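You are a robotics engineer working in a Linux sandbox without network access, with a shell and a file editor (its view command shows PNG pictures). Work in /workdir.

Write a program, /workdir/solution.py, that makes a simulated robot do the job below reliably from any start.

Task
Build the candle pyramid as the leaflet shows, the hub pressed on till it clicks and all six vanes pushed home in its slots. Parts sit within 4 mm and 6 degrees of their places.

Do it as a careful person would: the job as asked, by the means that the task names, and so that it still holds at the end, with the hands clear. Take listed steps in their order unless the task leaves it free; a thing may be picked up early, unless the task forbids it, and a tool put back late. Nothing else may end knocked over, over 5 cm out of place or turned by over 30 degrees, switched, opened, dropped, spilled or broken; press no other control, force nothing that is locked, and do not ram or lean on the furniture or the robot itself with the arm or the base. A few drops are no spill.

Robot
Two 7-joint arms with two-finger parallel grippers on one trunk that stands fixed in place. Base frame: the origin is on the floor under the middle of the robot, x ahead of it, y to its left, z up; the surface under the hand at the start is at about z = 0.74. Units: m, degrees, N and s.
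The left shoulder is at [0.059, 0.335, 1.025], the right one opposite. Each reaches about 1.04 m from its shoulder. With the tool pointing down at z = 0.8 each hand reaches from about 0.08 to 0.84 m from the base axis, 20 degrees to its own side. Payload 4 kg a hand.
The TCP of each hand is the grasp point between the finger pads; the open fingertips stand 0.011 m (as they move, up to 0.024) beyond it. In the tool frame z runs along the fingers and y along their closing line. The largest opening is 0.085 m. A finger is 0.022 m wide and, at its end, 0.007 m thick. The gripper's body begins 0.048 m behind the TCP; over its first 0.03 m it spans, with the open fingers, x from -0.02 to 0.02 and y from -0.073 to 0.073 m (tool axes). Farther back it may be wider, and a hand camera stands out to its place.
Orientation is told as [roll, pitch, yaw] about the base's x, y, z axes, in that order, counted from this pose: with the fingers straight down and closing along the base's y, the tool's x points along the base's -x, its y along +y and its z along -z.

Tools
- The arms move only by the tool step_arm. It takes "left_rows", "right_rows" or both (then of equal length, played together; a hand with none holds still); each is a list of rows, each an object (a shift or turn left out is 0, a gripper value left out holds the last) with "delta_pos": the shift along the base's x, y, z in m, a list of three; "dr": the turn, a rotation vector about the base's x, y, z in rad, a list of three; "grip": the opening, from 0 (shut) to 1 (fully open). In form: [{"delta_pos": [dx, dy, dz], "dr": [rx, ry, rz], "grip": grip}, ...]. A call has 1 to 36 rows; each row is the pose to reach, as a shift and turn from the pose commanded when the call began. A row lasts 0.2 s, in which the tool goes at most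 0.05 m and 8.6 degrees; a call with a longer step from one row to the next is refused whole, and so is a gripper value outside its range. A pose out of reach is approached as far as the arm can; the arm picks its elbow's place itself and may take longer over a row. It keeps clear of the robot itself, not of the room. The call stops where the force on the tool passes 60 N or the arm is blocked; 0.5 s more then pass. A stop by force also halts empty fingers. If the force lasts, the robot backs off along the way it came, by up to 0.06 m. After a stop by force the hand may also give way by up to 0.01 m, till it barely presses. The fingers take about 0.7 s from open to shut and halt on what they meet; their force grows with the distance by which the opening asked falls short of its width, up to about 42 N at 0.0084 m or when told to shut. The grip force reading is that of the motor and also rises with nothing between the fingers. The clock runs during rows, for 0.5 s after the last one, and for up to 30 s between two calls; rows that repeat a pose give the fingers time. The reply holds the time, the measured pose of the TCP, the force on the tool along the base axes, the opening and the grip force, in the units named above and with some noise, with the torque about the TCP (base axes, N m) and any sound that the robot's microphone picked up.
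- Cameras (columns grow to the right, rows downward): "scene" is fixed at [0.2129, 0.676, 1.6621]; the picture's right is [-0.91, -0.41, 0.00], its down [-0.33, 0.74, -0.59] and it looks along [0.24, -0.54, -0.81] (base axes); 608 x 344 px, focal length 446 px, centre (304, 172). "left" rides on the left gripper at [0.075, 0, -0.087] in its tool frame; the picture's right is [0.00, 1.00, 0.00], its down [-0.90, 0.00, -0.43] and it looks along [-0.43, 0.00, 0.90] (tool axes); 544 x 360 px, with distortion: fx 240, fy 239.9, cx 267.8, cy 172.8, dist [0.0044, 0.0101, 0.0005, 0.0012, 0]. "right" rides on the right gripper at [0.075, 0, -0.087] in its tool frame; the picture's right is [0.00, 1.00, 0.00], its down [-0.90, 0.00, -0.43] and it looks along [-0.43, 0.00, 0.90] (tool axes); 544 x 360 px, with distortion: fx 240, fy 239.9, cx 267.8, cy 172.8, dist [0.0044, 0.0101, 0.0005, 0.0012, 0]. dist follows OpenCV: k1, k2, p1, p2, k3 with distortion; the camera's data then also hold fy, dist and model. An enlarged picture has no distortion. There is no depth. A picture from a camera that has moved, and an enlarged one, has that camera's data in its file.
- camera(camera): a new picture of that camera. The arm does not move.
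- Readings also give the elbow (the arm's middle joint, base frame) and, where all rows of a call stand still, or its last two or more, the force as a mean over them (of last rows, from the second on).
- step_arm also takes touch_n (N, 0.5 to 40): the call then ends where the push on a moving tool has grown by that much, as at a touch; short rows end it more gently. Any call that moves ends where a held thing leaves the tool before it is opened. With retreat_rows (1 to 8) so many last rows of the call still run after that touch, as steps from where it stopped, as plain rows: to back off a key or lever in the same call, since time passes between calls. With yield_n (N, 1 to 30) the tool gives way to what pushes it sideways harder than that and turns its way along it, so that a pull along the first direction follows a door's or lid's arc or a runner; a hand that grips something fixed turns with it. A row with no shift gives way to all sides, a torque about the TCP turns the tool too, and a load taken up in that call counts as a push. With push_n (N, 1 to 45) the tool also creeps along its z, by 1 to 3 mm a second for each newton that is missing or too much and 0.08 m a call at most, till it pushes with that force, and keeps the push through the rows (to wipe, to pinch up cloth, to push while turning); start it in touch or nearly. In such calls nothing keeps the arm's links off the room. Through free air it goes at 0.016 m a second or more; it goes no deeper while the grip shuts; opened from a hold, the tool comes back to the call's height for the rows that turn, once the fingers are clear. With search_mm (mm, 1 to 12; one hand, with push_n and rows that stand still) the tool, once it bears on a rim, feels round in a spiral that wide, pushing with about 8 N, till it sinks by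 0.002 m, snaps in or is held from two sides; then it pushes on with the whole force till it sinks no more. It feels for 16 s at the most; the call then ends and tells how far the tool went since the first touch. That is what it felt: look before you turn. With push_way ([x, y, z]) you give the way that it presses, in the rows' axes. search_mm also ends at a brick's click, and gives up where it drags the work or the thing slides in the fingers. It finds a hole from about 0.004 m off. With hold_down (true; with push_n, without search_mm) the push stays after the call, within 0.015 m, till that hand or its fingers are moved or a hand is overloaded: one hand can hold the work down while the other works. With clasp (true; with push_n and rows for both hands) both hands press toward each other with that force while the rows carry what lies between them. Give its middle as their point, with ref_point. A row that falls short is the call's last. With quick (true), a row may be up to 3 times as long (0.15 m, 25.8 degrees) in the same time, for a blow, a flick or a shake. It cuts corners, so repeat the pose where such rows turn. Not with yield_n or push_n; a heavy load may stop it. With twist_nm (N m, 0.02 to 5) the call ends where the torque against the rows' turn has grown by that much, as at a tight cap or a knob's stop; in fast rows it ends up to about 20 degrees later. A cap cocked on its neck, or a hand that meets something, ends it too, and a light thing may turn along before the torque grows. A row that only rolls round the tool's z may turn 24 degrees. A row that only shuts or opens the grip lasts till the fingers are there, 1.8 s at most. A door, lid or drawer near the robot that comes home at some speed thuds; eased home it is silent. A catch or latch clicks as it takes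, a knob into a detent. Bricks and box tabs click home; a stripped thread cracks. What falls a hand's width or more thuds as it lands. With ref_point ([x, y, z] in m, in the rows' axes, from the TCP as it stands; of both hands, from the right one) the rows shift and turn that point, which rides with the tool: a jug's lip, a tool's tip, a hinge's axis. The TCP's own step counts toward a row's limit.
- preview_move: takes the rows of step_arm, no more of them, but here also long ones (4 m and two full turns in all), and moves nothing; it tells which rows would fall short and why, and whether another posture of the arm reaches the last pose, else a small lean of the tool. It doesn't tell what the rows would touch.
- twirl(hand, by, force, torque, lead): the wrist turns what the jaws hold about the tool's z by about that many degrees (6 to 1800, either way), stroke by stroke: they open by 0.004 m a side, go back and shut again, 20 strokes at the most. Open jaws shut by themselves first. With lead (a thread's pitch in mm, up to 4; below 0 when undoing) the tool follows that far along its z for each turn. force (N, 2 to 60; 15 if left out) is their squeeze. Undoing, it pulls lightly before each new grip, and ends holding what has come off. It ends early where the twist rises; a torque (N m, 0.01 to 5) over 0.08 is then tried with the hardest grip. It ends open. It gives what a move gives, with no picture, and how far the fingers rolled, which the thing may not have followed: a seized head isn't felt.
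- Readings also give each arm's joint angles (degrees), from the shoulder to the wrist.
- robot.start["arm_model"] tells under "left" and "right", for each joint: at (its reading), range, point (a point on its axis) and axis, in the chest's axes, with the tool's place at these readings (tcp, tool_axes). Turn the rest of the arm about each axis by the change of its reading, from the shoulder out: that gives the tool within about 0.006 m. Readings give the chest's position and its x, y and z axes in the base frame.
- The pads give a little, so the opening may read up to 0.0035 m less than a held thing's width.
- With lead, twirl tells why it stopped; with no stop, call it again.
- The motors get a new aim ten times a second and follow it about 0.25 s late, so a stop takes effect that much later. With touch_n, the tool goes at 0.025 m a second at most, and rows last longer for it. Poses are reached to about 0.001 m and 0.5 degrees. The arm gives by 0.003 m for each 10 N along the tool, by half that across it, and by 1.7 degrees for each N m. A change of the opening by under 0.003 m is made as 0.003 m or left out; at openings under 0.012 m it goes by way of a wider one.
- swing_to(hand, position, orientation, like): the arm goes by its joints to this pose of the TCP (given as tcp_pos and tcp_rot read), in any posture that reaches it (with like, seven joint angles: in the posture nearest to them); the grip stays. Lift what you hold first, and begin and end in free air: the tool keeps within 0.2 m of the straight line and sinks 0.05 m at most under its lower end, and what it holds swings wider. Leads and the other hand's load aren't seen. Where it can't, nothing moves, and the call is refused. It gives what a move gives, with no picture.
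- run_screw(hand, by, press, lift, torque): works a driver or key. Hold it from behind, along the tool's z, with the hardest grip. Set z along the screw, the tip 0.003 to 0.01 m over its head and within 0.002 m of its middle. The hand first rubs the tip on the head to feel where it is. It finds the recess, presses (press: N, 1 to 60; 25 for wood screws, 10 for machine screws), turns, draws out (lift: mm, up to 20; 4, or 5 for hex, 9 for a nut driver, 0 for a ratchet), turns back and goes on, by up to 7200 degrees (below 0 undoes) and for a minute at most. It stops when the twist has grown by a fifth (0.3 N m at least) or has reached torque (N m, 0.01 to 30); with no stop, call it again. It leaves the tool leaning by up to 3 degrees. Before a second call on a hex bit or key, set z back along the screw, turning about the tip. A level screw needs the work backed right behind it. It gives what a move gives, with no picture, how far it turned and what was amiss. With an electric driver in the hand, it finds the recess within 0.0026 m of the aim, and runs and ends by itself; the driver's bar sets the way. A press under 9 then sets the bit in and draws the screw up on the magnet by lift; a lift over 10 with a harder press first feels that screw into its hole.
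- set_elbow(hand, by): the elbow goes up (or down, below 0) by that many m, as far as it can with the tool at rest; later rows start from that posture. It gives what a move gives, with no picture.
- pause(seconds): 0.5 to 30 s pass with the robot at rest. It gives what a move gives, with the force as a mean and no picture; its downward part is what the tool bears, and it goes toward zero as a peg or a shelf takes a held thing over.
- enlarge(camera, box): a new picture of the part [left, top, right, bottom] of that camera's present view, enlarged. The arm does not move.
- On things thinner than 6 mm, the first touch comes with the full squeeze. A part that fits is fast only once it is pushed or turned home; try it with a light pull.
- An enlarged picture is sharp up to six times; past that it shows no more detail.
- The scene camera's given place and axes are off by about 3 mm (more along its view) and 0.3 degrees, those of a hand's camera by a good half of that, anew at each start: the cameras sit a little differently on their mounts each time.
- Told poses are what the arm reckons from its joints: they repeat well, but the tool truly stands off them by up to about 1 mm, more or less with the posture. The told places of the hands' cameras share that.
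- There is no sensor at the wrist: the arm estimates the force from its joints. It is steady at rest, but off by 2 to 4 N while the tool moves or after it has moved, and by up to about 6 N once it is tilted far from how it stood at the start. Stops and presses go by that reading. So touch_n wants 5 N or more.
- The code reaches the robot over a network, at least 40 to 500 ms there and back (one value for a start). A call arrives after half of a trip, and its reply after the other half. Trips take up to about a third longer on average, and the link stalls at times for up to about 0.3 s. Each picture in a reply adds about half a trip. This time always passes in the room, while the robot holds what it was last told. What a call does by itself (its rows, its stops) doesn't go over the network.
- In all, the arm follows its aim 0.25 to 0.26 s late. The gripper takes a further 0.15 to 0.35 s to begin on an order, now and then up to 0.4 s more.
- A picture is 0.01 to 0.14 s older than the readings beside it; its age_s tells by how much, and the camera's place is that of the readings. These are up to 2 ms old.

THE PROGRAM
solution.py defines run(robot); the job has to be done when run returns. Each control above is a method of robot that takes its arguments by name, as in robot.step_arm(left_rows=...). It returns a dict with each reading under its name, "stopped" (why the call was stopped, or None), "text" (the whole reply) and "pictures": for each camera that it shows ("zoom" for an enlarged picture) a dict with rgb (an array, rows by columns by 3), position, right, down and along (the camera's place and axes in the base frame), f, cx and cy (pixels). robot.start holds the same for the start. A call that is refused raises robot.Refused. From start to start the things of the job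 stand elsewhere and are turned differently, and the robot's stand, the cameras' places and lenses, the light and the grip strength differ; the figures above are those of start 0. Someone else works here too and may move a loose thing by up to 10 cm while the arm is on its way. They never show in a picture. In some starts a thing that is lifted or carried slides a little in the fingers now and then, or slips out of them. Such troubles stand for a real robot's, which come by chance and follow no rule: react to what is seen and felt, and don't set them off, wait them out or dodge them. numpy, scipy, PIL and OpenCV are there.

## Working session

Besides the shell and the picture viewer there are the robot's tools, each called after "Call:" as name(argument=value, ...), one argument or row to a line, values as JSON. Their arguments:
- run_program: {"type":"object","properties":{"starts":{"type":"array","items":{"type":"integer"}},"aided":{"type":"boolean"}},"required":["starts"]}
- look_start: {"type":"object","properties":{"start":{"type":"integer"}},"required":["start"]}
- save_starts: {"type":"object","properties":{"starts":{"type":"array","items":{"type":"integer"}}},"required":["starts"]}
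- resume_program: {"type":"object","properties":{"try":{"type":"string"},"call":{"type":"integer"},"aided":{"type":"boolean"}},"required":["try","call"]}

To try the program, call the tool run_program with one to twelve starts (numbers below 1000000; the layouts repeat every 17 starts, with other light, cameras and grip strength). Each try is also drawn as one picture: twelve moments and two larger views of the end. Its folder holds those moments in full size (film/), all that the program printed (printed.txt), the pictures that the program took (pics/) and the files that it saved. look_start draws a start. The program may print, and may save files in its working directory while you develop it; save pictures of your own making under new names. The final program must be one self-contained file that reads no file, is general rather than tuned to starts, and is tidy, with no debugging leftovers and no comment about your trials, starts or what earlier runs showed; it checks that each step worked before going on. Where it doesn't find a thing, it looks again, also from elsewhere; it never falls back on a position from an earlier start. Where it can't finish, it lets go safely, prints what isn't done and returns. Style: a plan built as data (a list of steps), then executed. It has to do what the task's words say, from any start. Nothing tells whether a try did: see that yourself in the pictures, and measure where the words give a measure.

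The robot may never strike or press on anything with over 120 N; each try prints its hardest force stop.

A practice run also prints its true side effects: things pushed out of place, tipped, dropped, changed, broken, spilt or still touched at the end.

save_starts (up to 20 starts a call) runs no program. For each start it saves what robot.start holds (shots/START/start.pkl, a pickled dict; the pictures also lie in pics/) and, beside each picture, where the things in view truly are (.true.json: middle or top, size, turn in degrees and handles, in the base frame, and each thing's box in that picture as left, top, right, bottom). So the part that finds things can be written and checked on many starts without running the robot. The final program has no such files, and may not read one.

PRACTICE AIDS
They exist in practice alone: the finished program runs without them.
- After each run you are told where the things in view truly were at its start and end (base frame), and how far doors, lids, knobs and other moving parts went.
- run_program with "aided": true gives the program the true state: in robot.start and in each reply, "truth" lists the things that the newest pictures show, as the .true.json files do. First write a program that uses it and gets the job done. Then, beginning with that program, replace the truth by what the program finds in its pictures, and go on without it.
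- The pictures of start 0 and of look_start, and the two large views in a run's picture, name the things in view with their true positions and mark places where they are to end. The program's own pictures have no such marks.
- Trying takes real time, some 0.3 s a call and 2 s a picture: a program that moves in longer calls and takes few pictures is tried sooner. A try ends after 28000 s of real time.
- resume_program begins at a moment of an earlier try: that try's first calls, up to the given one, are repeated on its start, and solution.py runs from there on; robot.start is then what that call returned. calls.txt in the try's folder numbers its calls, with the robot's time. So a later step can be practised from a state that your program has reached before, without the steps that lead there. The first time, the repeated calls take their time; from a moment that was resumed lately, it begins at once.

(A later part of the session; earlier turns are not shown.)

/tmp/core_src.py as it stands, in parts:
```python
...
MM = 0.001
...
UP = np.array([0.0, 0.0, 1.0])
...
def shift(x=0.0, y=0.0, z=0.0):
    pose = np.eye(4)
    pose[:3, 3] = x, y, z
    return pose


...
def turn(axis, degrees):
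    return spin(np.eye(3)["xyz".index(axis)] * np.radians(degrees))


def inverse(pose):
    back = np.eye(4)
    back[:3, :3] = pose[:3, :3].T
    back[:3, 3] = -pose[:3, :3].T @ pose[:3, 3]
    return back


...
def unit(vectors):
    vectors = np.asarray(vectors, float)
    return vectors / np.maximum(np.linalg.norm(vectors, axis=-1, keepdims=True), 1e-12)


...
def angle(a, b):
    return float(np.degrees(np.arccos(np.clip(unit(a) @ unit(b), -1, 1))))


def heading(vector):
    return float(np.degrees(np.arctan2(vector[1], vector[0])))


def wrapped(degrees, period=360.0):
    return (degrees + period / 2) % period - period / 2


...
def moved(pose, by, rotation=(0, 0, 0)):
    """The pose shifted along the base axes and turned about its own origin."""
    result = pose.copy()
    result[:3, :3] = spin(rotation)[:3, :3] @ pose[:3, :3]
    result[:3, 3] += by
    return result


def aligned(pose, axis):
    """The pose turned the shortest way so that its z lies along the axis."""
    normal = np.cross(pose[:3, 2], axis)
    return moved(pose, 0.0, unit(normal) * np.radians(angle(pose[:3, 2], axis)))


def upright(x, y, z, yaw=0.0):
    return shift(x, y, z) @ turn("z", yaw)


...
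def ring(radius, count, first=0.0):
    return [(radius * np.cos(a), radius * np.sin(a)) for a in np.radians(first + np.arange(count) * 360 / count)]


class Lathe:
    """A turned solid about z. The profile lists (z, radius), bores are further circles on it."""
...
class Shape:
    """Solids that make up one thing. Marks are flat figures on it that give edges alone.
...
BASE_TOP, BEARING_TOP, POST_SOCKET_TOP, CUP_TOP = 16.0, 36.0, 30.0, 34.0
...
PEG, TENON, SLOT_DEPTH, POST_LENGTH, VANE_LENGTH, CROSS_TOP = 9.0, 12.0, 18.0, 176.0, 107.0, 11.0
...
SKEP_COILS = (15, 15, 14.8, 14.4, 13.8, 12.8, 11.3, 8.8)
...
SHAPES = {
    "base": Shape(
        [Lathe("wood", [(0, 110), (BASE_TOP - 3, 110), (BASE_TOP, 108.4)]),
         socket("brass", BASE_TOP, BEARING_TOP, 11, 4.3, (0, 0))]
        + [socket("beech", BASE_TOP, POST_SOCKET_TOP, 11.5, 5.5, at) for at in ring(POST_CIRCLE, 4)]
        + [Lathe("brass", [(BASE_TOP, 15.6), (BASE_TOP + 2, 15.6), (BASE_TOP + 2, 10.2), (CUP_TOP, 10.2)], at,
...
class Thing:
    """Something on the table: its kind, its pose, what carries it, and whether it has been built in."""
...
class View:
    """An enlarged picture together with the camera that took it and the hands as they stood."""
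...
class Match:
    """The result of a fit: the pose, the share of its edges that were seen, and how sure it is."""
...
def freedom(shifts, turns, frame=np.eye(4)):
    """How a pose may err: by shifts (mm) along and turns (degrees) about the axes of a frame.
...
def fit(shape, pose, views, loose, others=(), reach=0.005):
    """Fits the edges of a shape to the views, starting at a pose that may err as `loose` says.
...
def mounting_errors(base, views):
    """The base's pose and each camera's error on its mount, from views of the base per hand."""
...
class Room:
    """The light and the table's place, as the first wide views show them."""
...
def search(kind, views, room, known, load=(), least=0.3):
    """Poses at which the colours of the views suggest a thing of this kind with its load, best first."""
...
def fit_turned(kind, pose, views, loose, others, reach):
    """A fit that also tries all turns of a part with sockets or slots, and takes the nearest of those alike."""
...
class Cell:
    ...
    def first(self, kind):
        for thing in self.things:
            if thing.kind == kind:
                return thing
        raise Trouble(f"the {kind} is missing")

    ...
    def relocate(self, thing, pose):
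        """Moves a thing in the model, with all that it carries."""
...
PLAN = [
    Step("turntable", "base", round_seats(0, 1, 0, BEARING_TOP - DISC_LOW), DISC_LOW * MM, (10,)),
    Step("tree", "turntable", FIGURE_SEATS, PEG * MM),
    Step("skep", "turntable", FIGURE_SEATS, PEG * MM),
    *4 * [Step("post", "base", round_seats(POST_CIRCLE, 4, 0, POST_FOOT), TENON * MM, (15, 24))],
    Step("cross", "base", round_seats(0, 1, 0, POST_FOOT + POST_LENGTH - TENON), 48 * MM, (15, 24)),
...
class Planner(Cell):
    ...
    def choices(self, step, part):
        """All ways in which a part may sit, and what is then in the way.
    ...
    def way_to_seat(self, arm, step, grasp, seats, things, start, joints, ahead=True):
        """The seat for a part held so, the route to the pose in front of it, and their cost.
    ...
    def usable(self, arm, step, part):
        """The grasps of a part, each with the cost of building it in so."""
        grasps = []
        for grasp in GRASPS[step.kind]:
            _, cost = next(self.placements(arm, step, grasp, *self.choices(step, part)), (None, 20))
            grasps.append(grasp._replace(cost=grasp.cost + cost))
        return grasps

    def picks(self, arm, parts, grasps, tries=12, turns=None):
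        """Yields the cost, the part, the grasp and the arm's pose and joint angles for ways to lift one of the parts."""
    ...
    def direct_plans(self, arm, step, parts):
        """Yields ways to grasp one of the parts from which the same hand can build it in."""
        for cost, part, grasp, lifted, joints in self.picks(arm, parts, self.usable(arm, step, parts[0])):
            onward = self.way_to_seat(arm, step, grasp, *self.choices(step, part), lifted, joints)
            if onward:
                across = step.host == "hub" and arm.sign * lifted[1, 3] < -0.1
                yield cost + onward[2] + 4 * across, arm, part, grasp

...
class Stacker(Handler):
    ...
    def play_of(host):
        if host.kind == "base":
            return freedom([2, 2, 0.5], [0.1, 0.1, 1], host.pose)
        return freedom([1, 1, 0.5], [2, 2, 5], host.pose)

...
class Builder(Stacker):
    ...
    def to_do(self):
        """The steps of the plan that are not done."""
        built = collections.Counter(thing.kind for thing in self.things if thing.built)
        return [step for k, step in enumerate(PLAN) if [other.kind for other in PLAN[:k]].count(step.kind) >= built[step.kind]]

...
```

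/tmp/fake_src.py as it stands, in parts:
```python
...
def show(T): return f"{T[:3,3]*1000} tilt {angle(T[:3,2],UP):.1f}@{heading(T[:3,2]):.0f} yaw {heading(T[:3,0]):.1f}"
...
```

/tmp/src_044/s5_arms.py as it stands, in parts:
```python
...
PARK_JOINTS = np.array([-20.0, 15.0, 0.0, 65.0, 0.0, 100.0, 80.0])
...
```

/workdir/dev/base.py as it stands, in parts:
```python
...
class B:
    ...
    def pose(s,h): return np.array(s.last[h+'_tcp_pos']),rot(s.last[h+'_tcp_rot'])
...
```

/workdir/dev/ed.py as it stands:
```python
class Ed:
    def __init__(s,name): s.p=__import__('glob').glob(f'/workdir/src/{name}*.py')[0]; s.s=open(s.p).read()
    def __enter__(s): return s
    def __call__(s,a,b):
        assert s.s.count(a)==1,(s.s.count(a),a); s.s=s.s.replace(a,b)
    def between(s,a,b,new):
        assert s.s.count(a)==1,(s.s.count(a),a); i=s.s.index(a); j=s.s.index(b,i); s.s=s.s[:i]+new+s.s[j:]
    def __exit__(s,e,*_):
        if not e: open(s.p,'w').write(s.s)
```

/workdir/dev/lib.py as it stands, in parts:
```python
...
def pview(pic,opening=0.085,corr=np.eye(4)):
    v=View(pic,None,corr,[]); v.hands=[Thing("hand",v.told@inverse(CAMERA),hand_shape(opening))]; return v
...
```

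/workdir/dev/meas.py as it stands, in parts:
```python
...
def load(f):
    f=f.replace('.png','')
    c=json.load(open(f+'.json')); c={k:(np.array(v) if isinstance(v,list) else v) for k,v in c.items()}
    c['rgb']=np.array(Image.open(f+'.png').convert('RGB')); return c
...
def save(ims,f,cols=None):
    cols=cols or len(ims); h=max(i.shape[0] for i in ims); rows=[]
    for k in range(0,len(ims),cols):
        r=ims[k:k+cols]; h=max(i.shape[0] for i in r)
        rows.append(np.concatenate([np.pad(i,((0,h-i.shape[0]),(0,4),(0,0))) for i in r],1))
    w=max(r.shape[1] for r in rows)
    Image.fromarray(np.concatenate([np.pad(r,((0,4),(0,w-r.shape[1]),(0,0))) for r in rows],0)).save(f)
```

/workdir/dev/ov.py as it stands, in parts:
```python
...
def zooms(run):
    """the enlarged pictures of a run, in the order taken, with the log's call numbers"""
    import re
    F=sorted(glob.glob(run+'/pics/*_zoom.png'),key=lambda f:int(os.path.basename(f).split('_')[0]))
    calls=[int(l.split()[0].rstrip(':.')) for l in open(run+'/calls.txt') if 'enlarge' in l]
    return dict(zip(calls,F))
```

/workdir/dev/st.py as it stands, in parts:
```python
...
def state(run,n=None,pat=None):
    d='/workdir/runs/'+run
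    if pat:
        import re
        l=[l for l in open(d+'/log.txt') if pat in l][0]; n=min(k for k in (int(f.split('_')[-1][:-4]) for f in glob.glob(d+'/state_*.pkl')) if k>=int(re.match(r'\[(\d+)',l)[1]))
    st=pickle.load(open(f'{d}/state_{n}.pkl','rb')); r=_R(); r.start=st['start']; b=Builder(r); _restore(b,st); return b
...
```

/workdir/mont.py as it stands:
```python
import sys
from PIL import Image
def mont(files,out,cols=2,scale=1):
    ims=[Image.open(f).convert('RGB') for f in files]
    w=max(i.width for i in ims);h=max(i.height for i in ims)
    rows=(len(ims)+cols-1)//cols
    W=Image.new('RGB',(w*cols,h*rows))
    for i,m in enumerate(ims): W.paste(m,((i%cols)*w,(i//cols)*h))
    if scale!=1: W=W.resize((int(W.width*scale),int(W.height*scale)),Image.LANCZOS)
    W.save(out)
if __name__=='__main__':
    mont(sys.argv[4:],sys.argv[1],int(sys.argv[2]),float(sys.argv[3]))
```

```bash
cd /workdir/dev && cat rt.py p3.py p4.py | head -80; ls ../runs/043_start76/state_* | tr '\n' ' ' | sed 's/..\/runs\/043_start76\/state_//g'; grep -n "STEP\|GRASP\|TROUBLE" ../runs/043_start76/log.txt | head -14 | cut -c1-170
```

```text
"""explain(arm,start,joints,goal,outline,things,other): why no route"""
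from st import *
import inspect as _i, textwrap
_s=textwrap.dedent(_i.getsource(find_route)).replace('def find_route','def explain')
_s=_s.replace("            if (gap < needed).any() or","            if (gap < needed).any(): k=np.argmax(needed-gap); R['gap@%s'%('start' if k<len(gap)/3 else 'end' if k>2*len(gap)/3 else 'mid')]+=1\n            if (gap < needed).any() or")
_s=_s.replace("                failures += 1","                failures += 1; R[whynot(arm,joints,poses) if not followed else 'links' if gaps(followed[1], things).min()<=0.005 else 'other']+=1")
_s=_s.replace("    room, other = clearance","    R=collections.Counter()\n    room, other = clearance").replace("    return None","    return dict(R),'ends',ends.round(4)").replace("            return best","            return 'OK',np.degrees(best.joints).round(),round(best.cost,2)")
exec(_s)
def whynot(arm,joints,poses):
    for k,p in enumerate(poses):
        f=arm.follow(joints,[p])
        if not f:
            m=np.minimum(joints-arm.limits[:,0],arm.limits[:,1]-joints); return 'q%d@%s'%(m.argmin()+1 if m.min()<0.35 else 0,'start' if k<len(poses)/3 else 'end' if k>2*len(poses)/3 else 'mid')
        joints=f[0]
    return 'q?'
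from st import *
import time
def why(b):
    step=b.to_do()[0]; parts=[t for t in b.things if t.kind==step.kind and not t.built]; print(step.kind,[show(p.pose) for p in parts])
    for arm in b.arms:
        t0=time.time(); us=b.usable(arm,step,parts[0]); print(arm.side,'usable',[round(g.cost,1) for g in us])
        for part in parts:
            options=[(gi,yi,g._replace(pose=own@g.pose)) for gi,g in enumerate(us+LIFTS.get(step.kind,[])) for yi,own in enumerate(SYMMETRIES.get(step.kind,ROUND))]
            tools=np.array([part.pose@g.pose for _,_,g in options]); st=arm.strain(tools)
            gap=np.array([gaps(placed(t[None],hand_spheres(g.width+ROOM_TO_GRASP/2)),b.things)[0] for t,(_,_,g) in zip(tools,options)])
            ok=sorted((round(g.cost+st[k],1),gi,yi,round(gap[k]*1000,1),k) for k,(gi,yi,g) in enumerate(options) if gap[k]>0.0005)
            print(' clear',len(ok),[o[:4] for o in ok[:8]])
            for o in ok[:4]:
                k=o[4]; g=options[k][2]; near=backed(tools[k],APPROACH); out=hand_spheres(g.width+g.room)
                r=find_route(arm,arm.pose,arm.joints,near,out,b.things,b.other(arm).parked)
                print('  ',o[:4],'tool',tools[k][:3,3],'trunk %.3f'%gaps(placed(near[None],out),[Thing('t',np.eye(4),TRUNK)])[0],'route',r and np.degrees(r.joints).round(),'follow',r and bool(b.can_follow(arm,r.joints,[near,tools[k],moved(tools[k],UP*LIFT)])))
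if __name__=='__main__': why(state(sys.argv[1],pat=sys.argv[2]))
from st import *
def why_seat(b):
    step=b.to_do()[0]; part=[t for t in b.things if t.kind==step.kind and not t.built][0]
    for arm in b.arms:
        for gi,g in enumerate(GRASPS[step.kind]):
            seats,things=b.choices(step,part); out=[]
            outline=np.r_[hand_spheres(g.width),load_spheres(SHAPES[step.kind],inverse(g.pose))]
            for seat,cost in itertools.islice(b.placements(arm,step,g,seats,things),4):
                tool=b.seat_pose(step,seat)@g.pose; hover=moved(tool,b.way_out(step,seat)*(step.depth+HOVER))
                r=find_route(arm,arm.park,np.radians(PARK_JOINTS),hover,outline,things,b.other(arm).parked)
                f=r and arm.follow(r.joints,np.concatenate([path(hover,tool),path(tool,backed(tool,APPROACH))]))
                out.append('%.1f y%.0f %s'%(cost,swing_and_twist(tool)[1],'noroute' if not r else 'nofollow' if not f else 'links' if gaps(f[1],b.things).min()<=0 else 'OK'))
            print(arm.side,gi,out)
if __name__=='__main__': why_seat(state(sys.argv[1],pat=sys.argv[2]))
100.pkl 125.pkl 129.pkl 160.pkl 178.pkl 198.pkl 217.pkl 236.pkl 256.pkl 278.pkl 295.pkl 315.pkl 335.pkl 362.pkl 42.pkl 433.pkl 535.pkl 67.pkl 674.pkl 745.pkl 828.pkl 944.pkl 74:[42 87s c11] ===== STEP turntable
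80:[46 96s c14] GRASP left turntable [658.86 404.71 738.83] tilt 0.2@-6 yaw 149.3 lean 0 vs axis 0 cost 0.1 room 18
105:[67 134s c15] ===== STEP tree
116:[77 162s c23] GRASP right tree [594.15 172.6  745.5 ] tilt 77.7@-79 yaw -80.1 lean 33 vs axis 45 cost 2.8 room 18
143:[100 207s c29] ===== STEP skep
155:[111 232s c39] GRASP left skep [674.12 276.02 756.63] tilt 97.4@-1 yaw 104.3 lean 6 vs axis 95 cost 2.1 room 18
170:[125 267s c41] TROUBLE the skep has to be grasped anew | in hand_over < carry_out < work < run < run < <module> < _run_c
176:[129 276s c41] ===== STEP skep
187:[139 300s c47] GRASP left skep [766.63 565.88 756.24] tilt 97.2@142 yaw -40.0 lean 22 vs axis 75 cost 3.7 room 18
212:[160 337s c47] ===== STEP post
213:[160 337s c48] GRASP left post [505.48 198.28 756.02] tilt 0.0@-83 yaw -80.4 lean 0 vs axis 0 cost 0.2 room 18
236:[178 367s c49] ===== STEP post
237:[178 367s c49] GRASP left post [494.76 261.37 756.03] tilt 0.0@-83 yaw -80.4 lean 0 vs axis 0 cost 0.4 room 18
262:[198 401s c50] ===== STEP post
```

```bash
cd /workdir/dev && cat > w93.py <<'E'
from st import *
from PIL import Image
import json
CAMERA = shift(0.075, 0, -0.087) @ turn('y', -25.5) @ turn('z', 90)
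def view93(n,side='left'):
    f=f'/workdir/runs/044_start93/pics/{n}_zoom'; j=json.load(open(f+'.json')); j['rgb']=np.array(Image.open(f+'.png').convert('RGB'))
    v=View(j,side,np.eye(4),[]); v.n=n; return v
def b93():
    b=state('043_start76',129); tt=b.first('turntable'); V=[view93('161'),view93('163')]
    m=fit_turned('turntable',aligned(tt.pose,UP),V,lambda p:b.play_of(tt),[],0.006)
    best=max((m.pose@turn('z',y) for y in(0,180)),key=lambda p:fit(SHAPES['tree'],p@inverse(tt.pose)@b.first('tree').pose,V,freedom([1]*3,[1]*3,p),[],0.004).quality)
    print('76',show(tt.pose),'93',show(best),m.quality); b.relocate(tt,best); print('tree',show(b.first('tree').pose))
    sk=b.first('skep'); sk.pose=moved(aligned(np.eye(4),unit(np.array([-.977,-.15,-.15]))),[.3836,.5899,.7565]); sk.sure=True
    for a in b.arms: a.pose,a.joints=a.park,np.radians(PARK_JOINTS)
    return b
if __name__=='__main__':
    b=b93(); step=b.to_do()[0]; sk=b.first('skep')
    for arm in b.arms:
        us=b.usable(arm,step,sk); print(arm.side,[round(g.cost,1) for g in us])
        for cost,part,g,lifted,joints in b.picks(arm,[sk],us):
            print('  %.1f vs axis %.0f'%(cost,angle(g.pose[:3,2],-UP)),np.degrees(joints).round(),bool(b.way_to_seat(arm,step,g,*b.choices(step,part),lifted,joints)))
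E
python3 w93.py; cat ../src/s5_arms.py | sed -n 1,257p
```

```text
76 [496.89   0.45 757.57] tilt 0.2@3 yaw -178.2 93 [495.63  -1.09 757.51] tilt 0.1@130 yaw 179.8 0.5109719558732114
tree [466.14  -1.   782.42] tilt 0.1@38 yaw -0.2
left [21.7, np.float64(3.0), np.float64(2.1), np.float64(1.5), np.float64(1.5), 21.9, 22.2, np.float64(3.6), np.float64(4.5), np.float64(4.2), 22.2, np.float64(3.3), np.float64(2.0), np.float64(1.5), np.float64(1.8), 22.4, 22.7, np.float64(3.5), np.float64(4.8), np.float64(3.7), 23.2, np.float64(4.0), np.float64(2.9), np.float64(2.5), np.float64(2.8), 23.4, 23.7, np.float64(4.4), np.float64(5.5), np.float64(4.7)]
  6.4 vs axis 75 [-41.  32.  22. 130. -78.  34. -57.] False
  7.6 vs axis 75 [-42.  32.  22. 131. -79.  34. -56.] False
  8.4 vs axis 75 [-41.  32.  22. 130. -78.  34. -57.] False
  9.6 vs axis 75 [-42.  32.  22. 131. -79.  34. -56.] False
right [21.7, np.float64(3.0), np.float64(2.1), np.float64(1.5), np.float64(1.5), 21.9, 22.2, np.float64(3.6), np.float64(4.6), np.float64(4.2), 22.2, np.float64(3.3), np.float64(2.0), np.float64(1.5), np.float64(1.8), 22.4, 22.7, np.float64(3.5), np.float64(4.8), np.float64(3.7), 23.2, np.float64(4.0), np.float64(2.9), np.float64(2.5), np.float64(2.8), 23.4, 23.7, np.float64(4.4), np.float64(5.5), np.float64(4.7)]


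# ---------------------------------------------------------------- the arms and their paths

PARK_JOINTS = np.array([-20.0, 15.0, 0.0, 65.0, 0.0, 100.0, 80.0])
# How far each joint may go in a route; beyond that the shoulder winds itself up, or the elbow locks.
TRAVEL = np.array([(-130, 130)] * 3 + [(15, 180)] + [(-180, 180)] * 3)
FAR = 0.04
TRUNK = Shape([block("trunk", (-300, 160), (-450, 450), (0, 910)), block("trunk", (-300, 60), (-450, 450), (910, 1400))]
              + [Lathe("trunk", [(900, 90), (1180, 90)], (60, y)) for y in (-333, 333)])


def hand_spheres(opening):
    """Spheres (x, y, z, radius) that fill the hand, its camera and the wrist. The fingers grow longer as they shut."""
    y, z = opening / 2 / MM, fingertip(max(opening - 0.014, 0)) / MM
    knuckle = [np.interp(y, (0, 23, 43), values) for values in ((56, 62, 65), (-63, -72, -83))]
    half = [(x, y + 3.7, z - back, 3.7) for x in (-7.3, 0, 7.3) for back in (3.7, 11, 19, 27, 34)]
    half += [(x, y + 9.5, z - back, 4.6) for x in (-4, 4) for back in (11, 19, 27, 35)]
    for first, last, x, radius in (((y + 8, z - 45), (13, -62), 12, 8), ((y + 22, z - 46), knuckle, 6, 12)):
        half += [(side * x, *place, radius) for side in (-1, 1) for place in np.linspace(first, last, 3)]
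    half += [(0, 46, -82, 15), (0, 18, -80, 27), (8, 9, -58, 13), (-8, 9, -58, 13), (58, 26, -148, 27)]
    middle = [(80, 0, -97, 27), (55, 0, -115, 21), (58, 0, -148, 27), (-42, 0, -92, 21), (-42, 0, -110, 21)]
    middle += [(0, 0, -back, np.interp(back, (170, 280), (42, 56))) for back in range(115, 320, 28)]
    return np.array(half + [(x, -y, z, r) for x, y, z, r in half] + middle) * MM


def load_spheres(shape, grip):
    """Points of a held thing as spheres in the tool's frame."""
    points = np.r_[shape.surface(max(0.006, shape.reach / 9))[0], shape.corners[::8]]
    return np.c_[carry(grip, points), np.full(len(points), MM)]


def placed(poses, spheres):
    """The spheres at each of the poses."""
    centres = spheres[:, :3] @ poses[:, :3, :3].transpose(0, 2, 1) + poses[:, None, :3, 3]
    return np.concatenate([centres, np.broadcast_to(spheres[:, 3:], centres.shape[:2] + (1,))], axis=2)


def box_gaps(low, high, corners):
    """The distances of boxes from the box round the corners."""
    outside = np.maximum(corners.min(axis=0) - high, low - corners.max(axis=0)).clip(0)
    return np.sqrt(np.einsum("...k,...k", outside, outside))


def gaps(spheres, things):
    """For each set of spheres the least gap to the table, the walls and the things, up to FAR."""
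    centres, radii = spheres[..., :3], spheres[..., 3]
    low, high = (centres - radii[..., None]).min(axis=1), (centres + radii[..., None]).max(axis=1)
    gap = np.min([low[:, 2] - TABLE, 0.92 - high[:, 0], 0.76 - high[:, 1], 0.76 + low[:, 1]], axis=0).clip(None, FAR)
    for thing in things:
        corners = thing.corners()
        sets = np.flatnonzero(box_gaps(low, high, corners) < gap.clip(1e-6))
        if not len(sets):
            continue
        owner, member = np.nonzero(box_gaps(centres[sets], centres[sets], corners) - radii[sets] < gap[sets, None].clip(0))
        owner = sets[owner]
        local, radius = carry(inverse(thing.pose), centres[owner, member]), radii[owner, member]
        for solid in thing.shape.solids if len(owner) else ():
            bound = box_gaps(local, local, solid.corners)
            close = bound - radius < gap[owner]
            if close.any():
                distance = np.maximum(solid.distance(local[close]), np.where(bound[close] > 0, bound[close], -1))
                np.minimum.at(gap, owner[close], distance - radius[close])
    return gap


def swing_and_twist(pose):
    """A tool's orientation as a lean from straight down and a turn about itself."""
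    swing = unit(np.cross(-UP, pose[:3, 2])) * np.radians(angle(-UP, pose[:3, 2]))
    return swing, heading((spin(-swing) @ pose @ FINGERS_DOWN)[:3, 0])


def path(start, goal, vias=(), winding=0, stride=0.04):
    """Poses from the start to the goal, two for each row. A via is a point and the share of the turn done there."""
    (swing, twist), (last_swing, last_twist) = swing_and_twist(start), swing_and_twist(goal)
    lean, roll = last_swing - swing, wrapped(last_twist - twist) + 360 * winding
    stations, steps = [np.r_[start[:3, 3], 0], *vias, np.r_[goal[:3, 3], 1]], []
    for a, b in zip(stations, stations[1:]):
        turning = (abs(roll) + np.degrees(length(lean))) * (b[3] - a[3])
        rows = int(np.ceil(max(length(b[:3] - a[:3]) / stride, turning / (200 * stride), 1e-6)))
        steps += [np.linspace(a, b, 2 * rows + 1)[1:], [b, b]]
    steps = np.concatenate(steps[:-1])
    poses = spins(swing + steps[:, 3:] * lean) @ spins(np.radians(twist + steps[:, 3:] * roll) * UP) @ FINGERS_DOWN
    poses[:, :3, 3] = steps[:, :3]
    return poses


class Arm:
    """One arm: its kinematics, its latest readings, and what it holds at which pose in the tool's frame."""

    def __init__(self, start, side):
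        model, chest = start["arm_model"][side], shift(*start["chest position"])
        chest[:3, :3] = Rotation.from_matrix(np.transpose(start["chest axes"])).as_matrix()
        tool = shift(*model["tcp"])
        tool[:3, :3] = Rotation.from_matrix(np.transpose(model["tool_axes"])).as_matrix()
        self.side, self.sign, self.tool = side, 1 if side == "left" else -1, chest @ tool
        self.zero, self.limits = np.radians(model["at"]), np.radians(np.clip(model["range"], *np.hsplit(TRAVEL, 2)))
        self.points, self.axes = carry(chest, model["point"]), unit(model["axis"]) @ chest[:3, :3].T
        self.twists = np.zeros((7, 4, 4))
        self.twists[:, :3, :3] = np.cross(np.eye(3), self.axes[:, None])
        self.twists[:, :3, 3] = np.cross(self.points, self.axes)
        self.park = self.posture(np.radians(PARK_JOINTS))[0]
        self.held, self.grip, self.width, self.setbacks, self.camera_error = None, np.eye(4), 0.0, 0, np.eye(4)
        self.read(start)
        self.parked = self.body_at(self.park, np.radians(PARK_JOINTS))
        self.lens = start["pictures"][side]
        self.mount = inverse(self.pose) @ camera_pose(self.lens)

    def read(self, reply):
        rotation = Rotation.from_euler("xyz", reply[self.side + "_tcp_rot"], degrees=True).as_rotvec()
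        self.pose = moved(FINGERS_DOWN, reply[self.side + "_tcp_pos"], rotation)
        self.joints = np.radians(reply[self.side + "_joint angles"])
        self.opening = float(np.clip(reply[self.side + "_gripper_width"], 0, WIDEST))
        self.force = np.array(reply[self.side + "_ft_force"])
        if self.held:
            self.held.pose = self.pose @ self.grip

    def posture(self, joints):
        """The tool's pose, and a point and the direction of each joint's axis."""
        change = (joints - self.zero)[:, None, None]
        links = np.eye(4) + np.sin(change) * self.twists + (1 - np.cos(change)) * (self.twists @ self.twists)
        for k in range(1, 7):
            links[k] = links[k - 1] @ links[k]
        points = (links[:, :3, :3] @ self.points[..., None])[..., 0] + links[:, :3, 3]
        return links[6] @ self.tool, points, (links[:, :3, :3] @ self.axes[..., None])[..., 0]

    def follow(self, joints, poses):
        """The last joint angles and the links' spheres along a path, or None where the arm cannot follow it."""
        tool, points, axes = self.posture(joints)
        low, high = np.minimum(self.limits[:, 0] + 0.09, joints), np.maximum(self.limits[:, 1] - 0.09, joints)
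        track = []
        for pose in poses:
            turning = pose[:3, :3] @ tool[:3, :3].T
            error = np.concatenate([pose[:3, 3] - tool[:3, 3], (turning - turning.T)[[2, 0, 1], [1, 2, 0]] / 2])
            lever = tool[:3, 3] - points
            slopes = np.hstack([axes[:, [1, 2, 0]] * lever[:, [2, 0, 1]] - axes[:, [2, 0, 1]] * lever[:, [1, 2, 0]], axes])
            joints = joints + slopes @ np.linalg.solve(slopes.T @ slopes + 1e-5 * np.eye(6), error)
            tool, points, axes = self.posture(joints)
            if (joints < low - 0.01).any() or (joints > high + 0.01).any() or length(pose[:3, 3] - tool[:3, 3]) > 0.01:
                return None
            track.append(points)
        return joints, self.link_spheres(np.array(track))

    @staticmethod
    def link_spheres(points):
        """Generous spheres round the upper arm and the forearm, for each set of joint points."""
        centres = np.concatenate([np.linspace(points[:, 2], points[:, 3], 4, axis=1),
                                  np.linspace(points[:, 3], points[:, 5], 6, axis=1)], axis=1)
        return np.concatenate([centres, np.full(centres.shape[:2] + (1,), 0.065)], axis=2)

    def outline(self, opening=None):
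        """The spheres of the hand and of what it holds, in the tool's frame."""
        hand = hand_spheres(self.opening if opening is None else opening)
        return np.r_[hand, load_spheres(self.held.shape, self.grip)] if self.held else hand

    def body_at(self, pose, joints):
        """The spheres of the whole arm."""
        links = self.link_spheres(self.posture(joints)[1][None])
        return np.concatenate([placed(pose[None], self.outline()), links], axis=1)[0]

    def body(self):
        return self.body_at(self.pose, self.joints)

    def strain(self, poses):
        """How awkward tool poses are for this arm with its elbow up: 0 is easy, above 3 hardly possible."""
        shoulder, elbow, wrist = self.points[[1, 3, 5]]
        upper, fore, along = length(elbow - shoulder), length(wrist - elbow), poses[:, :3, 2]
        wrists = poses[:, :3, 3] - along * length(self.tool[:3, 3] - wrist)
        out, reach = unit(wrists - shoulder), np.linalg.norm(wrists - shoulder, axis=1, keepdims=True)
        cosine = np.clip((upper ** 2 + reach ** 2 - fore ** 2) / (2 * upper * reach), -1, 1)
        elbows = shoulder + upper * (cosine * out + np.sqrt(1 - cosine ** 2) * unit(UP - out * out[:, 2:]))
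        forearm = unit(wrists - elbows)
        bend = np.degrees(np.arccos(np.clip(np.sum(forearm * along, axis=1), -1, 1)))
        roll = np.degrees(np.arctan2(np.sum(forearm * poses[:, :3, 1], axis=1), np.sum(forearm * poses[:, :3, 0], axis=1)))
        return (np.maximum((reach[:, 0] - 0.5) / 0.2, (0.5 - reach[:, 0]) / 0.22) ** 6
                + np.maximum((bend - 65) / 42, (65 - bend) / 54) ** 6 + np.exp(-((180 - np.abs(roll)) / 20) ** 2) * 3
                + (np.maximum(0.1 - self.sign * wrists[:, 1], 0) / 0.3) ** 2 + 0.5 * (1 + along[:, 2]))


class Route:
    """A path that an arm can follow, in shorter rows where it is tight, the joint angles at its end, and its cost."""

    def __init__(self, poses, gap, joints, cost):
        self.rows = [pose for k, pose in enumerate(poses) if k % 2 or gap[max(k - 2, 0):k + 3].min() < 0.018] + [poses[-1]]
        self.joints, self.cost = joints, cost


def between_bodies(spheres, body):
    """For each set of spheres the least gap to another body of spheres, up to twice FAR."""
    gap = np.full(len(spheres), 2 * FAR)
    reach = np.r_[body[:, :3] - body[:, 3:], body[:, :3] + body[:, 3:]]
    owner, member = np.nonzero(box_gaps(spheres[..., :3], spheres[..., :3], reach) - spheres[..., 3] < 2 * FAR)
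    near = spheres[owner, member]
    np.minimum.at(gap, owner, (cdist(body[:, :3], near[:, :3]) - body[:, 3:]).min(axis=0) - near[:, 3])
    return gap


def way_clear(pose, room):
    """The point nearby that best takes the tool out of a tight place."""
    shifts = np.array([(0, 0, 0), -0.05 * pose[:3, 2]] + [(x, y, 0.01) for x, y in ring(0.04, 12)])
    gap = room(np.array([moved(pose, by * share) for by in shifts for share in (0.2, 0.5, 1)])).reshape(-1, 3)
    worth = np.where(gap.min(axis=1) > gap[0, 0] - MM, gap[:, 2].clip(None, 0.03), -1)
    return pose[:3, 3] + shifts[worth.argmax()] * (worth.max() > worth[0] + 0.006)


def clearance(outline, things, other):
    """A function that gives the room round a hand at each of some poses."""
    things, other = [*things, Thing("trunk", np.eye(4), TRUNK)], other[other[:, 3] > 0.004]
    chosen = (outline[:, 3] > 0.01) | (np.arange(len(outline)) % 2 == 0)

    def room(poses):
        spheres = placed(poses, outline)
        return np.minimum(gaps(spheres, things), between_bodies(spheres[:, chosen], other) - 0.008)

    return room


def find_route(arm, start, joints, goal, outline, things, other):
    """The best of some paths that keep the arm and its load off the things and off the other arm's body."""
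    room, other = clearance(outline, things, other), other[other[:, 3] > 0.004]
    ends, rng, ways = room(np.array([start, goal])), np.random.default_rng(0), [[]]
    least = np.maximum(ends - 0.003, np.minimum(ends - 0.0005, 0.001))
    slope, a, b = np.maximum(0.04, -least / 0.12), way_clear(start, room), way_clear(goal, room)
    leave = [np.r_[a, 0]] * (length(a - start[:3, 3]) > 0)
    arrive = [np.r_[b, 1]] * (length(b - goal[:3, 3]) > 0)
    for level in np.arange(max(a[2], b[2]), max(a[2], b[2], 1.2) + 0.05, 0.045):
        first, last = np.r_[a[:2], level, 0], np.r_[b[:2], level, 1]
        inner = np.r_[0.38, (a[1] + b[1]) / 2 + 0.08 * arm.sign, level, 0.5]
        for middle in ([], [inner], [inner * [1, 1, 1, 0], inner * [1, 1, 1, 2]]):
            ways.append([*leave, first, *middle, last, *arrive])
    detours = []
    for _ in range(30):
        first, last = np.r_[a + UP * rng.uniform(0, 0.22), 0], np.r_[b + UP * rng.uniform(0, 0.22), 1]
        inner = np.r_[rng.uniform(0.3, 0.7), (a[1] + b[1]) / 2 + rng.normal(0, 0.15), rng.uniform(0.9, 1.2), rng.random()]
        detours.append([*leave, first, inner, last, *arrive])
    roll = wrapped(swing_and_twist(goal)[1] - swing_and_twist(start)[1])
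    for choice in (ways, detours):
        paths = [path(start, goal, vias, winding) for winding in (0, -np.sign(roll)) for vias in choice]
        best, failures = None, 0
        for poses in sorted(paths, key=len):
            if failures > 14 or (best and best.cost < 0.01 * len(poses)):
                break
            steps = np.diff(poses[:, :3], axis=0, prepend=start[None, :3]) * [0.1, 0.1, 0.1, 1]
            gone = np.cumsum(np.linalg.norm(steps, axis=(1, 2)))
            needed = np.minimum(least[0] + slope[0] * gone, least[1] + slope[1] * (gone[-1] - gone)).clip(None, 0.012)
            gap = room(poses)
            cost = 0.01 * len(poses) + 0.06 * np.sum((1 - gap / FAR) ** 2)
            if (gap < needed).any() or (best and cost >= best.cost):
                continue
            followed = arm.follow(joints, poses)
            if followed and gaps(followed[1], things).min() > 0.005 and between_bodies(followed[1], other).min() > 0.01:
                best = Route(poses, gap, followed[0], cost)
            else:
                failures += 1
        if best:
            return best
    return None
```

```bash
cd /workdir/dev && python3 - <<'E'
from ed import Ed
with Ed('s1') as r:
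    r('''    The first `plain` solids hide what lies behind them, but their own edges are left out.
    """

    def __init__(self, solids, marks=(), plain=0):
        self.solids, self.marks, self.plain = solids, marks, plain
''','''    The first `plain` solids hide what lies behind them, but their own edges are left out.
    Where a thing shows fewer edges in the shade, `shaded` is its shape with those alone.
    """

    def __init__(self, solids, marks=(), plain=0, shaded=None):
        self.solids, self.marks, self.plain, self.shaded = solids, marks, plain, shaded
''')
with Ed('s2') as r:
    r('''    "skep": Shape(
        [Lathe("straw", [(PEG + 4.375 * (k + half), radius * share) for k, radius in enumerate(SKEP_COILS)
                         for half, share in ((0, 1), (0.5, 0.92))][:-2] + [(39.6, 8.8), (44, 4)]),
         Lathe("peg", [(0, 2), (1.5, 3), (PEG, 3)])]),
''','''    "skep": Shape(skep_solids(ribbed=True), shaded=Shape(skep_solids(ribbed=False))),
''')
    r('''SKEP_COILS = (15, 15, 14.8, 14.4, 13.8, 12.8, 11.3, 8.8)
''','')
    r('''BASE_TOP, BEARING_TOP, POST''','''def skep_solids(ribbed):
    """A skep on its peg. Unless it is ribbed, its coils show in its outline alone."""
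    coils = [(round(PEG + 4.375 * (k + half), 3), radius * share) for k, radius in enumerate((15, 15, 14.8, 14.4, 13.8, 12.8, 11.3, 8.8))
             for half, share in ((0, 1), (0.5, 0.92))][:-1]
    return [Lathe("straw", coils + [(44, 4)], smooth=() if ribbed else [z for z, _ in coils[1:]]),
            Lathe("peg", [(0, 2), (1.5, 3), (PEG, 3)])]


BASE_TOP, BEARING_TOP, POST''')
with Ed('s3') as r:
    r('''    return Match(pose, float(np.mean(np.minimum(weights / 0.5, 1))), len(slopes), covariance)
''','''    matches = [Match(pose, float(np.mean(np.minimum(weights / 0.5, 1))), len(slopes), covariance)]
    if shape.shaded and matches[0].quality < WELL_SEEN:
        matches.append(fit(shape.shaded, start, views, loose, others, reach))
    return max(matches, key=lambda match: match.quality - 0.08 * (match is not matches[0]))
''')
    r('''POSTURE_ERROR = 0.5 * MM
''','''POSTURE_ERROR = 0.5 * MM
# The shares of a thing's edges that a fit has to find in the pictures.
SEEN, WELL_SEEN = 0.3, 0.5
''')
with Ed('s6') as r:
    r('''SEEN, WELL_SEEN = 0.3, 0.5
''','')
E
sed -n '/def inspect/,/thing.sure = match.pose/p' ../src/s6_cell.py; cat > w93b.py <<'E'
from w93 import *
b=b93(); step=b.to_do()[0]; sk=b.first('skep'); sk.pose=moved(aligned(np.eye(4),unit(np.array([-.833,.54,-.116]))),[.8369,.3833,.7557])
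for arm in b.arms: print(arm.side,[round(p[0],1) for p in itertools.islice(b.direct_plans(arm,step,[sk]),2)])
E
python3 w93b.py; cat ../runs/044_start91/printed.txt; ls ../runs/044_start91/film; tail -3 ../runs/044_start91/calls.txt
```

```text
    def inspect(self, thing):
        """Finds out from close by how a loose thing lies. One that is not there is struck from the model."""
        views, others = [], self.without(thing)
        for _ in range(2):
            views = self.look_round(thing, 0.025, views)
            guesses = search(thing.kind, views, self.room, others)
            match = identify(thing.kind, guesses[:1] + [thing.pose] + guesses[1:], views, others)
            if not guesses or match.quality >= WELL_SEEN:
                break
            thing.pose = match.pose
        if match.quality < (SEEN if guesses else WELL_SEEN):
            self.things.remove(thing)
            self.decoys = self.decoys[-2:] + [thing]
            raise Trouble(f"the {thing.kind} is not where it seemed to be")
        if length(match.pose[:3, 3] - thing.pose[:3, 3]) > 0.01:
            thing.host = None
        thing.pose, thing.sure = match.pose, True
76 [496.89   0.45 757.57] tilt 0.2@3 yaw -178.2 93 [495.63  -1.09 757.51] tilt 0.1@130 yaw 179.8 0.5109719558732114
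tree [466.14  -1.   782.42] tilt 0.1@38 yaw -0.2
left [np.float64(5.0), np.float64(6.9)]
right []
Not done: a vane's last millimetres
00_0s.png
01_34s.png
02_107s.png
03_154s.png
04_259s.png
05_363s.png
06_599s.png
07_819s.png
08_1013s.png
09_1187s.png
10_1466s.png
11_1701s.png
957 1694.9 s enlarge
958 1698.5 s step_arm
959 1700.9 s step_arm
```

```bash
cd /workdir/dev && python3 - <<'E'
from ed import Ed
with Ed('s3') as r:
    r('''    matches = [Match(pose, float(np.mean(np.minimum(weights / 0.5, 1))), len(slopes), covariance)]
    if shape.shaded and matches[0].quality < WELL_SEEN:
        matches.append(fit(shape.shaded, start, views, loose, others, reach))
    return max(matches, key=lambda match: match.quality - 0.08 * (match is not matches[0]))
''','''    match = Match(pose, float(np.mean(np.minimum(weights / 0.5, 1))), len(slopes), covariance)
    plainer = fit(shape.shaded, start, views, loose, others, reach) if shape.shaded and match.quality < WELL_SEEN else match
    return plainer if plainer.quality > match.quality else match
''')
with Ed('s6') as r:
    r('''        if match.quality < (SEEN if guesses else WELL_SEEN):
''','''        if match.quality < (SEEN - min(self.failures, 6) / 100 if guesses else WELL_SEEN):
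''')
E
awk '$1>330{printf "%s", ($4=="enlarge"?"E":$4=="swing_to"?"W":"."); if($1%100==0) printf "[%d %ds]\n",$1,$2}' ../runs/044_start91/calls.txt; echo; cd ..; F=$(ls runs/044_start91/pics/*zoom.png | sort -t/ -k4 -n | tail -6); echo $F; python3 mont.py pics/m.png 3 0.75 $F
```

```text
..E.....E.........E.....E......E.........E.E..E.E..E..E.....E.........[400 882s]
E..E.......E.......E..EE....EE.....EE............EE.............EE........E.......E...........E.EE.E[500 1039s]
E..EEEEEE.....EE....EE...........EE...............EE........E......E..........E.EE....EE....EE......[600 1168s]
.EE.............EE...................EE........E.......E..............E.EE....EE....EE......EE....EE[700 1307s]
...........EE..............EE........E.......E..........E.EE....EE....EE......EE..........EE........[800 1446s]
.....EE........E.......E..............E.EE....EE....EE..EE.....EE.....EE............EE..............[900 1586s]
..EE.........W..E.E.E.E...E.E.E.E...E.........E..E.E..E.E..
runs/044_start91/pics/998_zoom.png runs/044_start91/pics/1008_zoom.png runs/044_start91/pics/1011_zoom.png runs/044_start91/pics/1013_zoom.png runs/044_start91/pics/1016_zoom.png runs/044_start91/pics/1018_zoom.png
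```

View /workdir/pics/m.png

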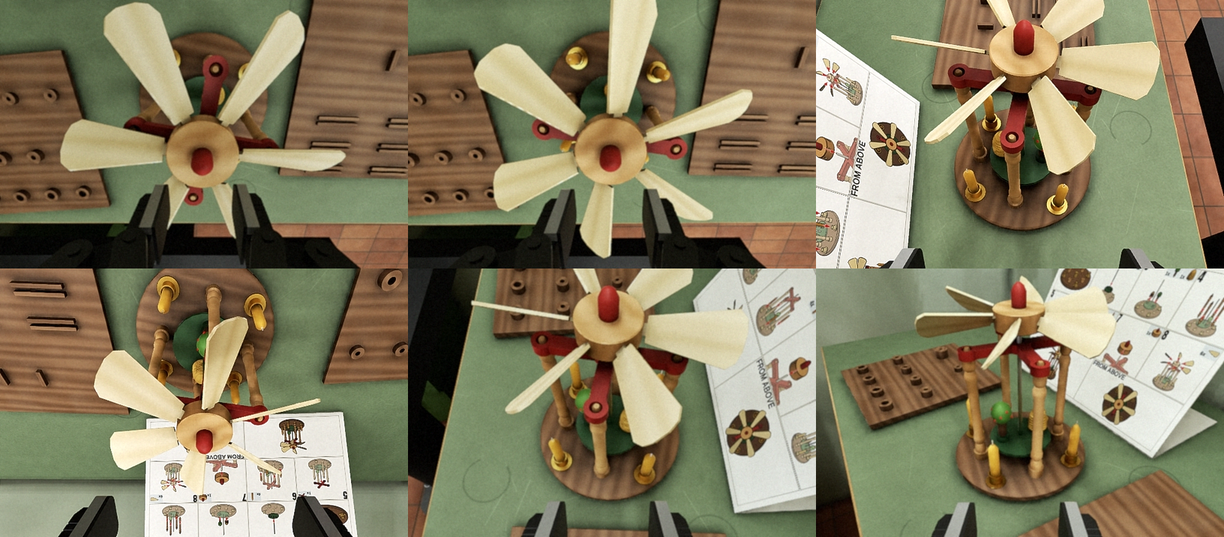

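```bash
cd /workdir/dev && python3 - <<'E'
from ov import *
Z=zooms('/workdir/runs/044_start91'); ks=[k for k in Z if 860<k<906]; print(ks)
ims=[]
for k in ks[-6:]:
    im=np.array(Image.open(Z[k]).convert('RGB')); j=json.load(open(Z[k][:-3]+'json')); print(k,np.round(j['position'],3),round(j['f'])); cv2.putText(im,str(k),(4,16),0,.55,(255,255,255),2); ims.append(im)
save(ims,'/workdir/pics/m.png',2)
E
sed -n 884,915p ../runs/044_start91/calls.txt | tr '\n' ';'
```

```text
[864, 865, 871, 872, 885, 886, 903, 904]
871 [ 0.426 -0.087  1.046] 422
872 [ 0.589 -0.252  1.056] 291
885 [ 0.425 -0.087  1.045] 442
886 [ 0.574 -0.301  1.056] 459
903 [ 0.417 -0.101  1.044] 448
904 [ 0.585 -0.203  1.048] 341
884 1566.1 s step_arm;885 1566.3 s enlarge;886 1566.6 s enlarge;887 1568.6 s step_arm;888 1572.4 s step_arm;889 1573.5 s step_arm;890 1574.7 s step_arm;891 1575.8 s step_arm;892 1576.9 s step_arm;893 1578.0 s step_arm;894 1579.2 s step_arm;895 1580.5 s step_arm;896 1581.7 s step_arm;897 1582.8 s step_arm;898 1583.9 s step_arm;899 1585.1 s step_arm;900 1586.2 s step_arm;901 1587.4 s step_arm;902 1588.7 s step_arm;903 1588.9 s enlarge;904 1589.5 s enlarge;905 1591.7 s step_arm;906 1593.2 s step_arm;907 1594.6 s step_arm;908 1596.5 s step_arm;909 1597.8 s step_arm;910 1603.0 s step_arm;911 1603.9 s step_arm;912 1605.2 s step_arm;913 1608.3 s step_arm;914 1610.8 s swing_to;915 1612.5 s step_arm;
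```

View /workdir/pics/m.png

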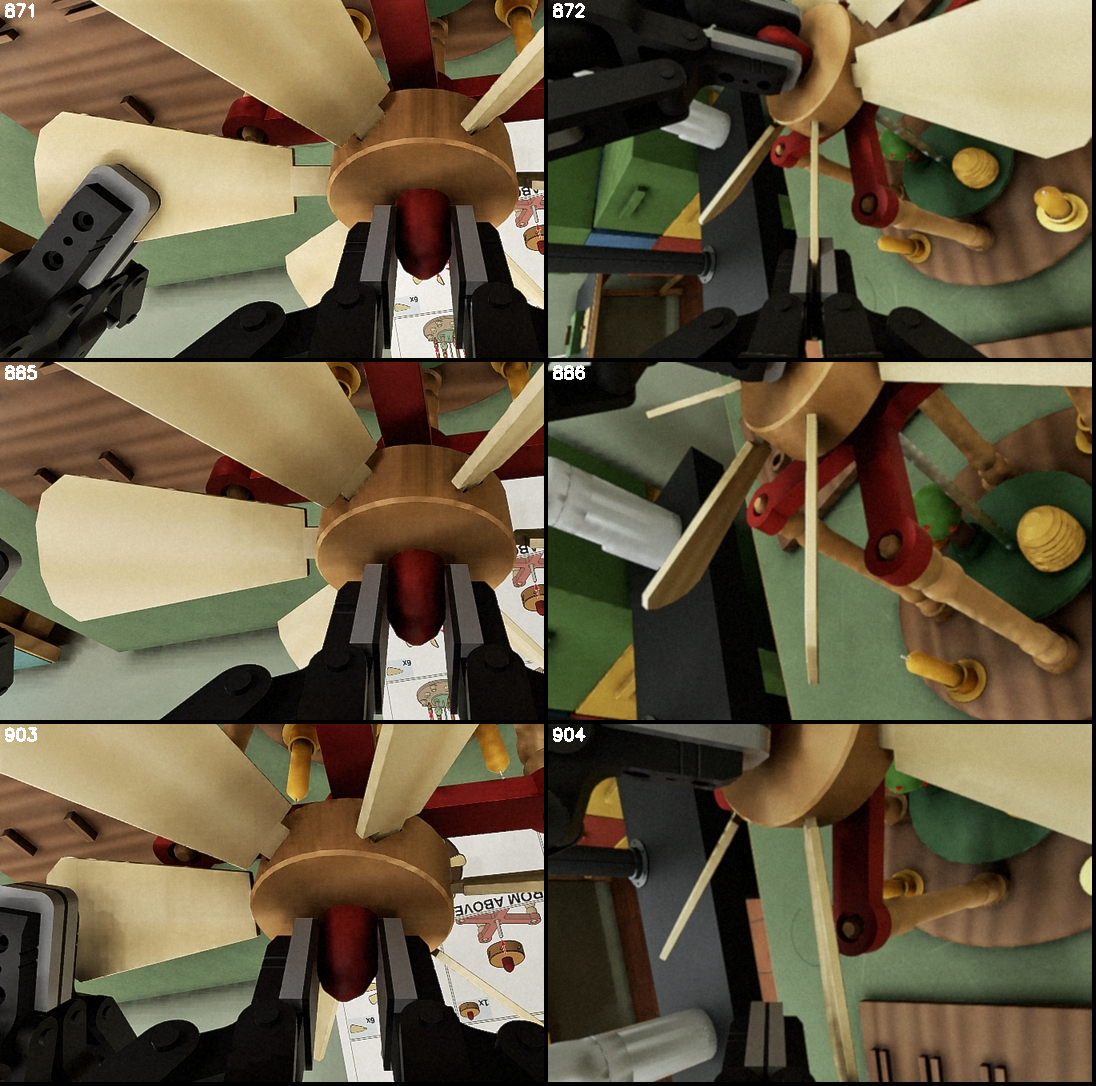

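```bash
cd /workdir/dev && cat > v91.py <<'E'
from ov import *
np.set_printoptions(precision=1)
run='/workdir/runs/044_start91'; Z=zooms(run); ks=sorted(Z)
def V(k,side,op=0.018):
    j=json.load(open(Z[k][:-3]+'json')); j['rgb']=np.array(Image.open(Z[k]).convert('RGB')); v=pview(j,op); v.side=side; v.n=k; return v
S=[V(k,'left' if i<4 else 'right',.085) for i,k in enumerate(ks[:8])]; room=Room(S)
looks={'left':[V(k,'left',.085) for k in ks[8:12]],'right':[V(k,'right',.085) for k in ks[12:16]]}
g=search('base',S,room,[]); b=max((fit(SHAPES['base'],p,S,freedom([4,4,.5],[.1,.1,2],p),[],.012) for p in g[:6]),key=lambda m:m.quality).pose
B,E=mounting_errors(b,looks); print('base',show(B))
def VV(k,side,op=.018):
    v=V(k,side,op); v.camera=v.told@E[side]; return v
for k in(864,871,885,903):
    T=VV(k,'left').told@inverse(CAMERA); print(k,T[:3,3]*1000,'lean %.1f'%angle(T[:3,2],-UP),heading(T[:3,0]).round(1))
def hub_in(views,guess):
    P=[moved(guess,[x,y,0])@turn('x',a)@turn('y',c) for x,y in [(0,0)]+list(ring(.008,6))+list(ring(.016,10)) for a,c in((0,0),(6,0),(-6,0),(0,6),(0,-6))]
    return max((fit(SHAPES['hub'],p,views,freedom([3,3,2],[3,3,3],p),[],.007) for p in P),key=lambda m:m.quality)
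for a,c in((885,886),(903,904)):
    W=[VV(a,'left'),VV(c,'right',0.003)]; T=W[0].told@inverse(CAMERA); m=hub_in(W,upright(*(T[:3,3]+T[:3,2]*.014)[:2],.949,0)); print(a,'hub q %.2f'%m.quality,m.pose[:3,3]*1000,'tilt %.1f'%angle(m.pose[:3,2],UP))
    for dx,dy in [(0,0)]+list(ring(.01,6))+list(ring(.02,10)):
        pass
    fs=[fit(SHAPES['base'],moved(B,[x,y,0])@turn('z',w),W,freedom([4,4,1],[1,1,3],B),[],.01) for x,y in [(0,0)]+list(ring(.012,6))+list(ring(.024,10)) for w in(-8,0,8)]; m=max(fs,key=lambda m:m.quality); print('  base q %.2f'%m.quality,show(m.pose),'tilt %.1f'%angle(m.pose[:3,2],UP))
for k in ks[-6:-4]:
  for side in('left','right'):
    W=[VV(k,side,.036)]; T=W[0].told@inverse(CAMERA)
    m=hub_in(W,upright(*(T[:3,3]+T[:3,2]*.07)[:2],.949,0)); hub=m.pose; print(k,side,'hub q %.2f'%m.quality,hub[:3,3]*1000); hub=upright(*hub[:3,3],0)
    out=[]
    for yaw in range(0,360,5):
        p=hub@turn('z',yaw)@PLAN[-1].seats[0]; f=fit(SHAPES['vane'],p,W,freedom([2,1,.3],[2,2,3],p),[Thing('hub',hub)],.007); out.append((f.quality,heading(f.pose[:3,0]),(inverse(p)@f.pose)[0,3]*1000))
    seen=[]
    for q,h,x in sorted(out,reverse=True):
        if q>.35 and all(abs(wrapped(h-s[1]))>20 for s in seen): seen.append((q,h,x))
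    print('   ',['q%.2f h%.0f out %.1f'%s for s in sorted(seen,key=lambda s:s[1])])
E
python3 v91.py
```

```text
base [ 530.1 -120.   740. ] z=[-0.  0.  1.] yaw=170.53Traceback (most recent call last):
  File "/workdir/dev/v91.py", line 13, in <module>
    T=VV(k,'left').told@inverse(CAMERA); print(k,T[:3,3]*1000,'lean %.1f'%angle(T[:3,2],-UP),heading(T[:3,0]).round(1))
                                                                                             ^^^^^^^^^^^^^^^^^^^^^^
AttributeError: 'float' object has no attribute 'round'
```

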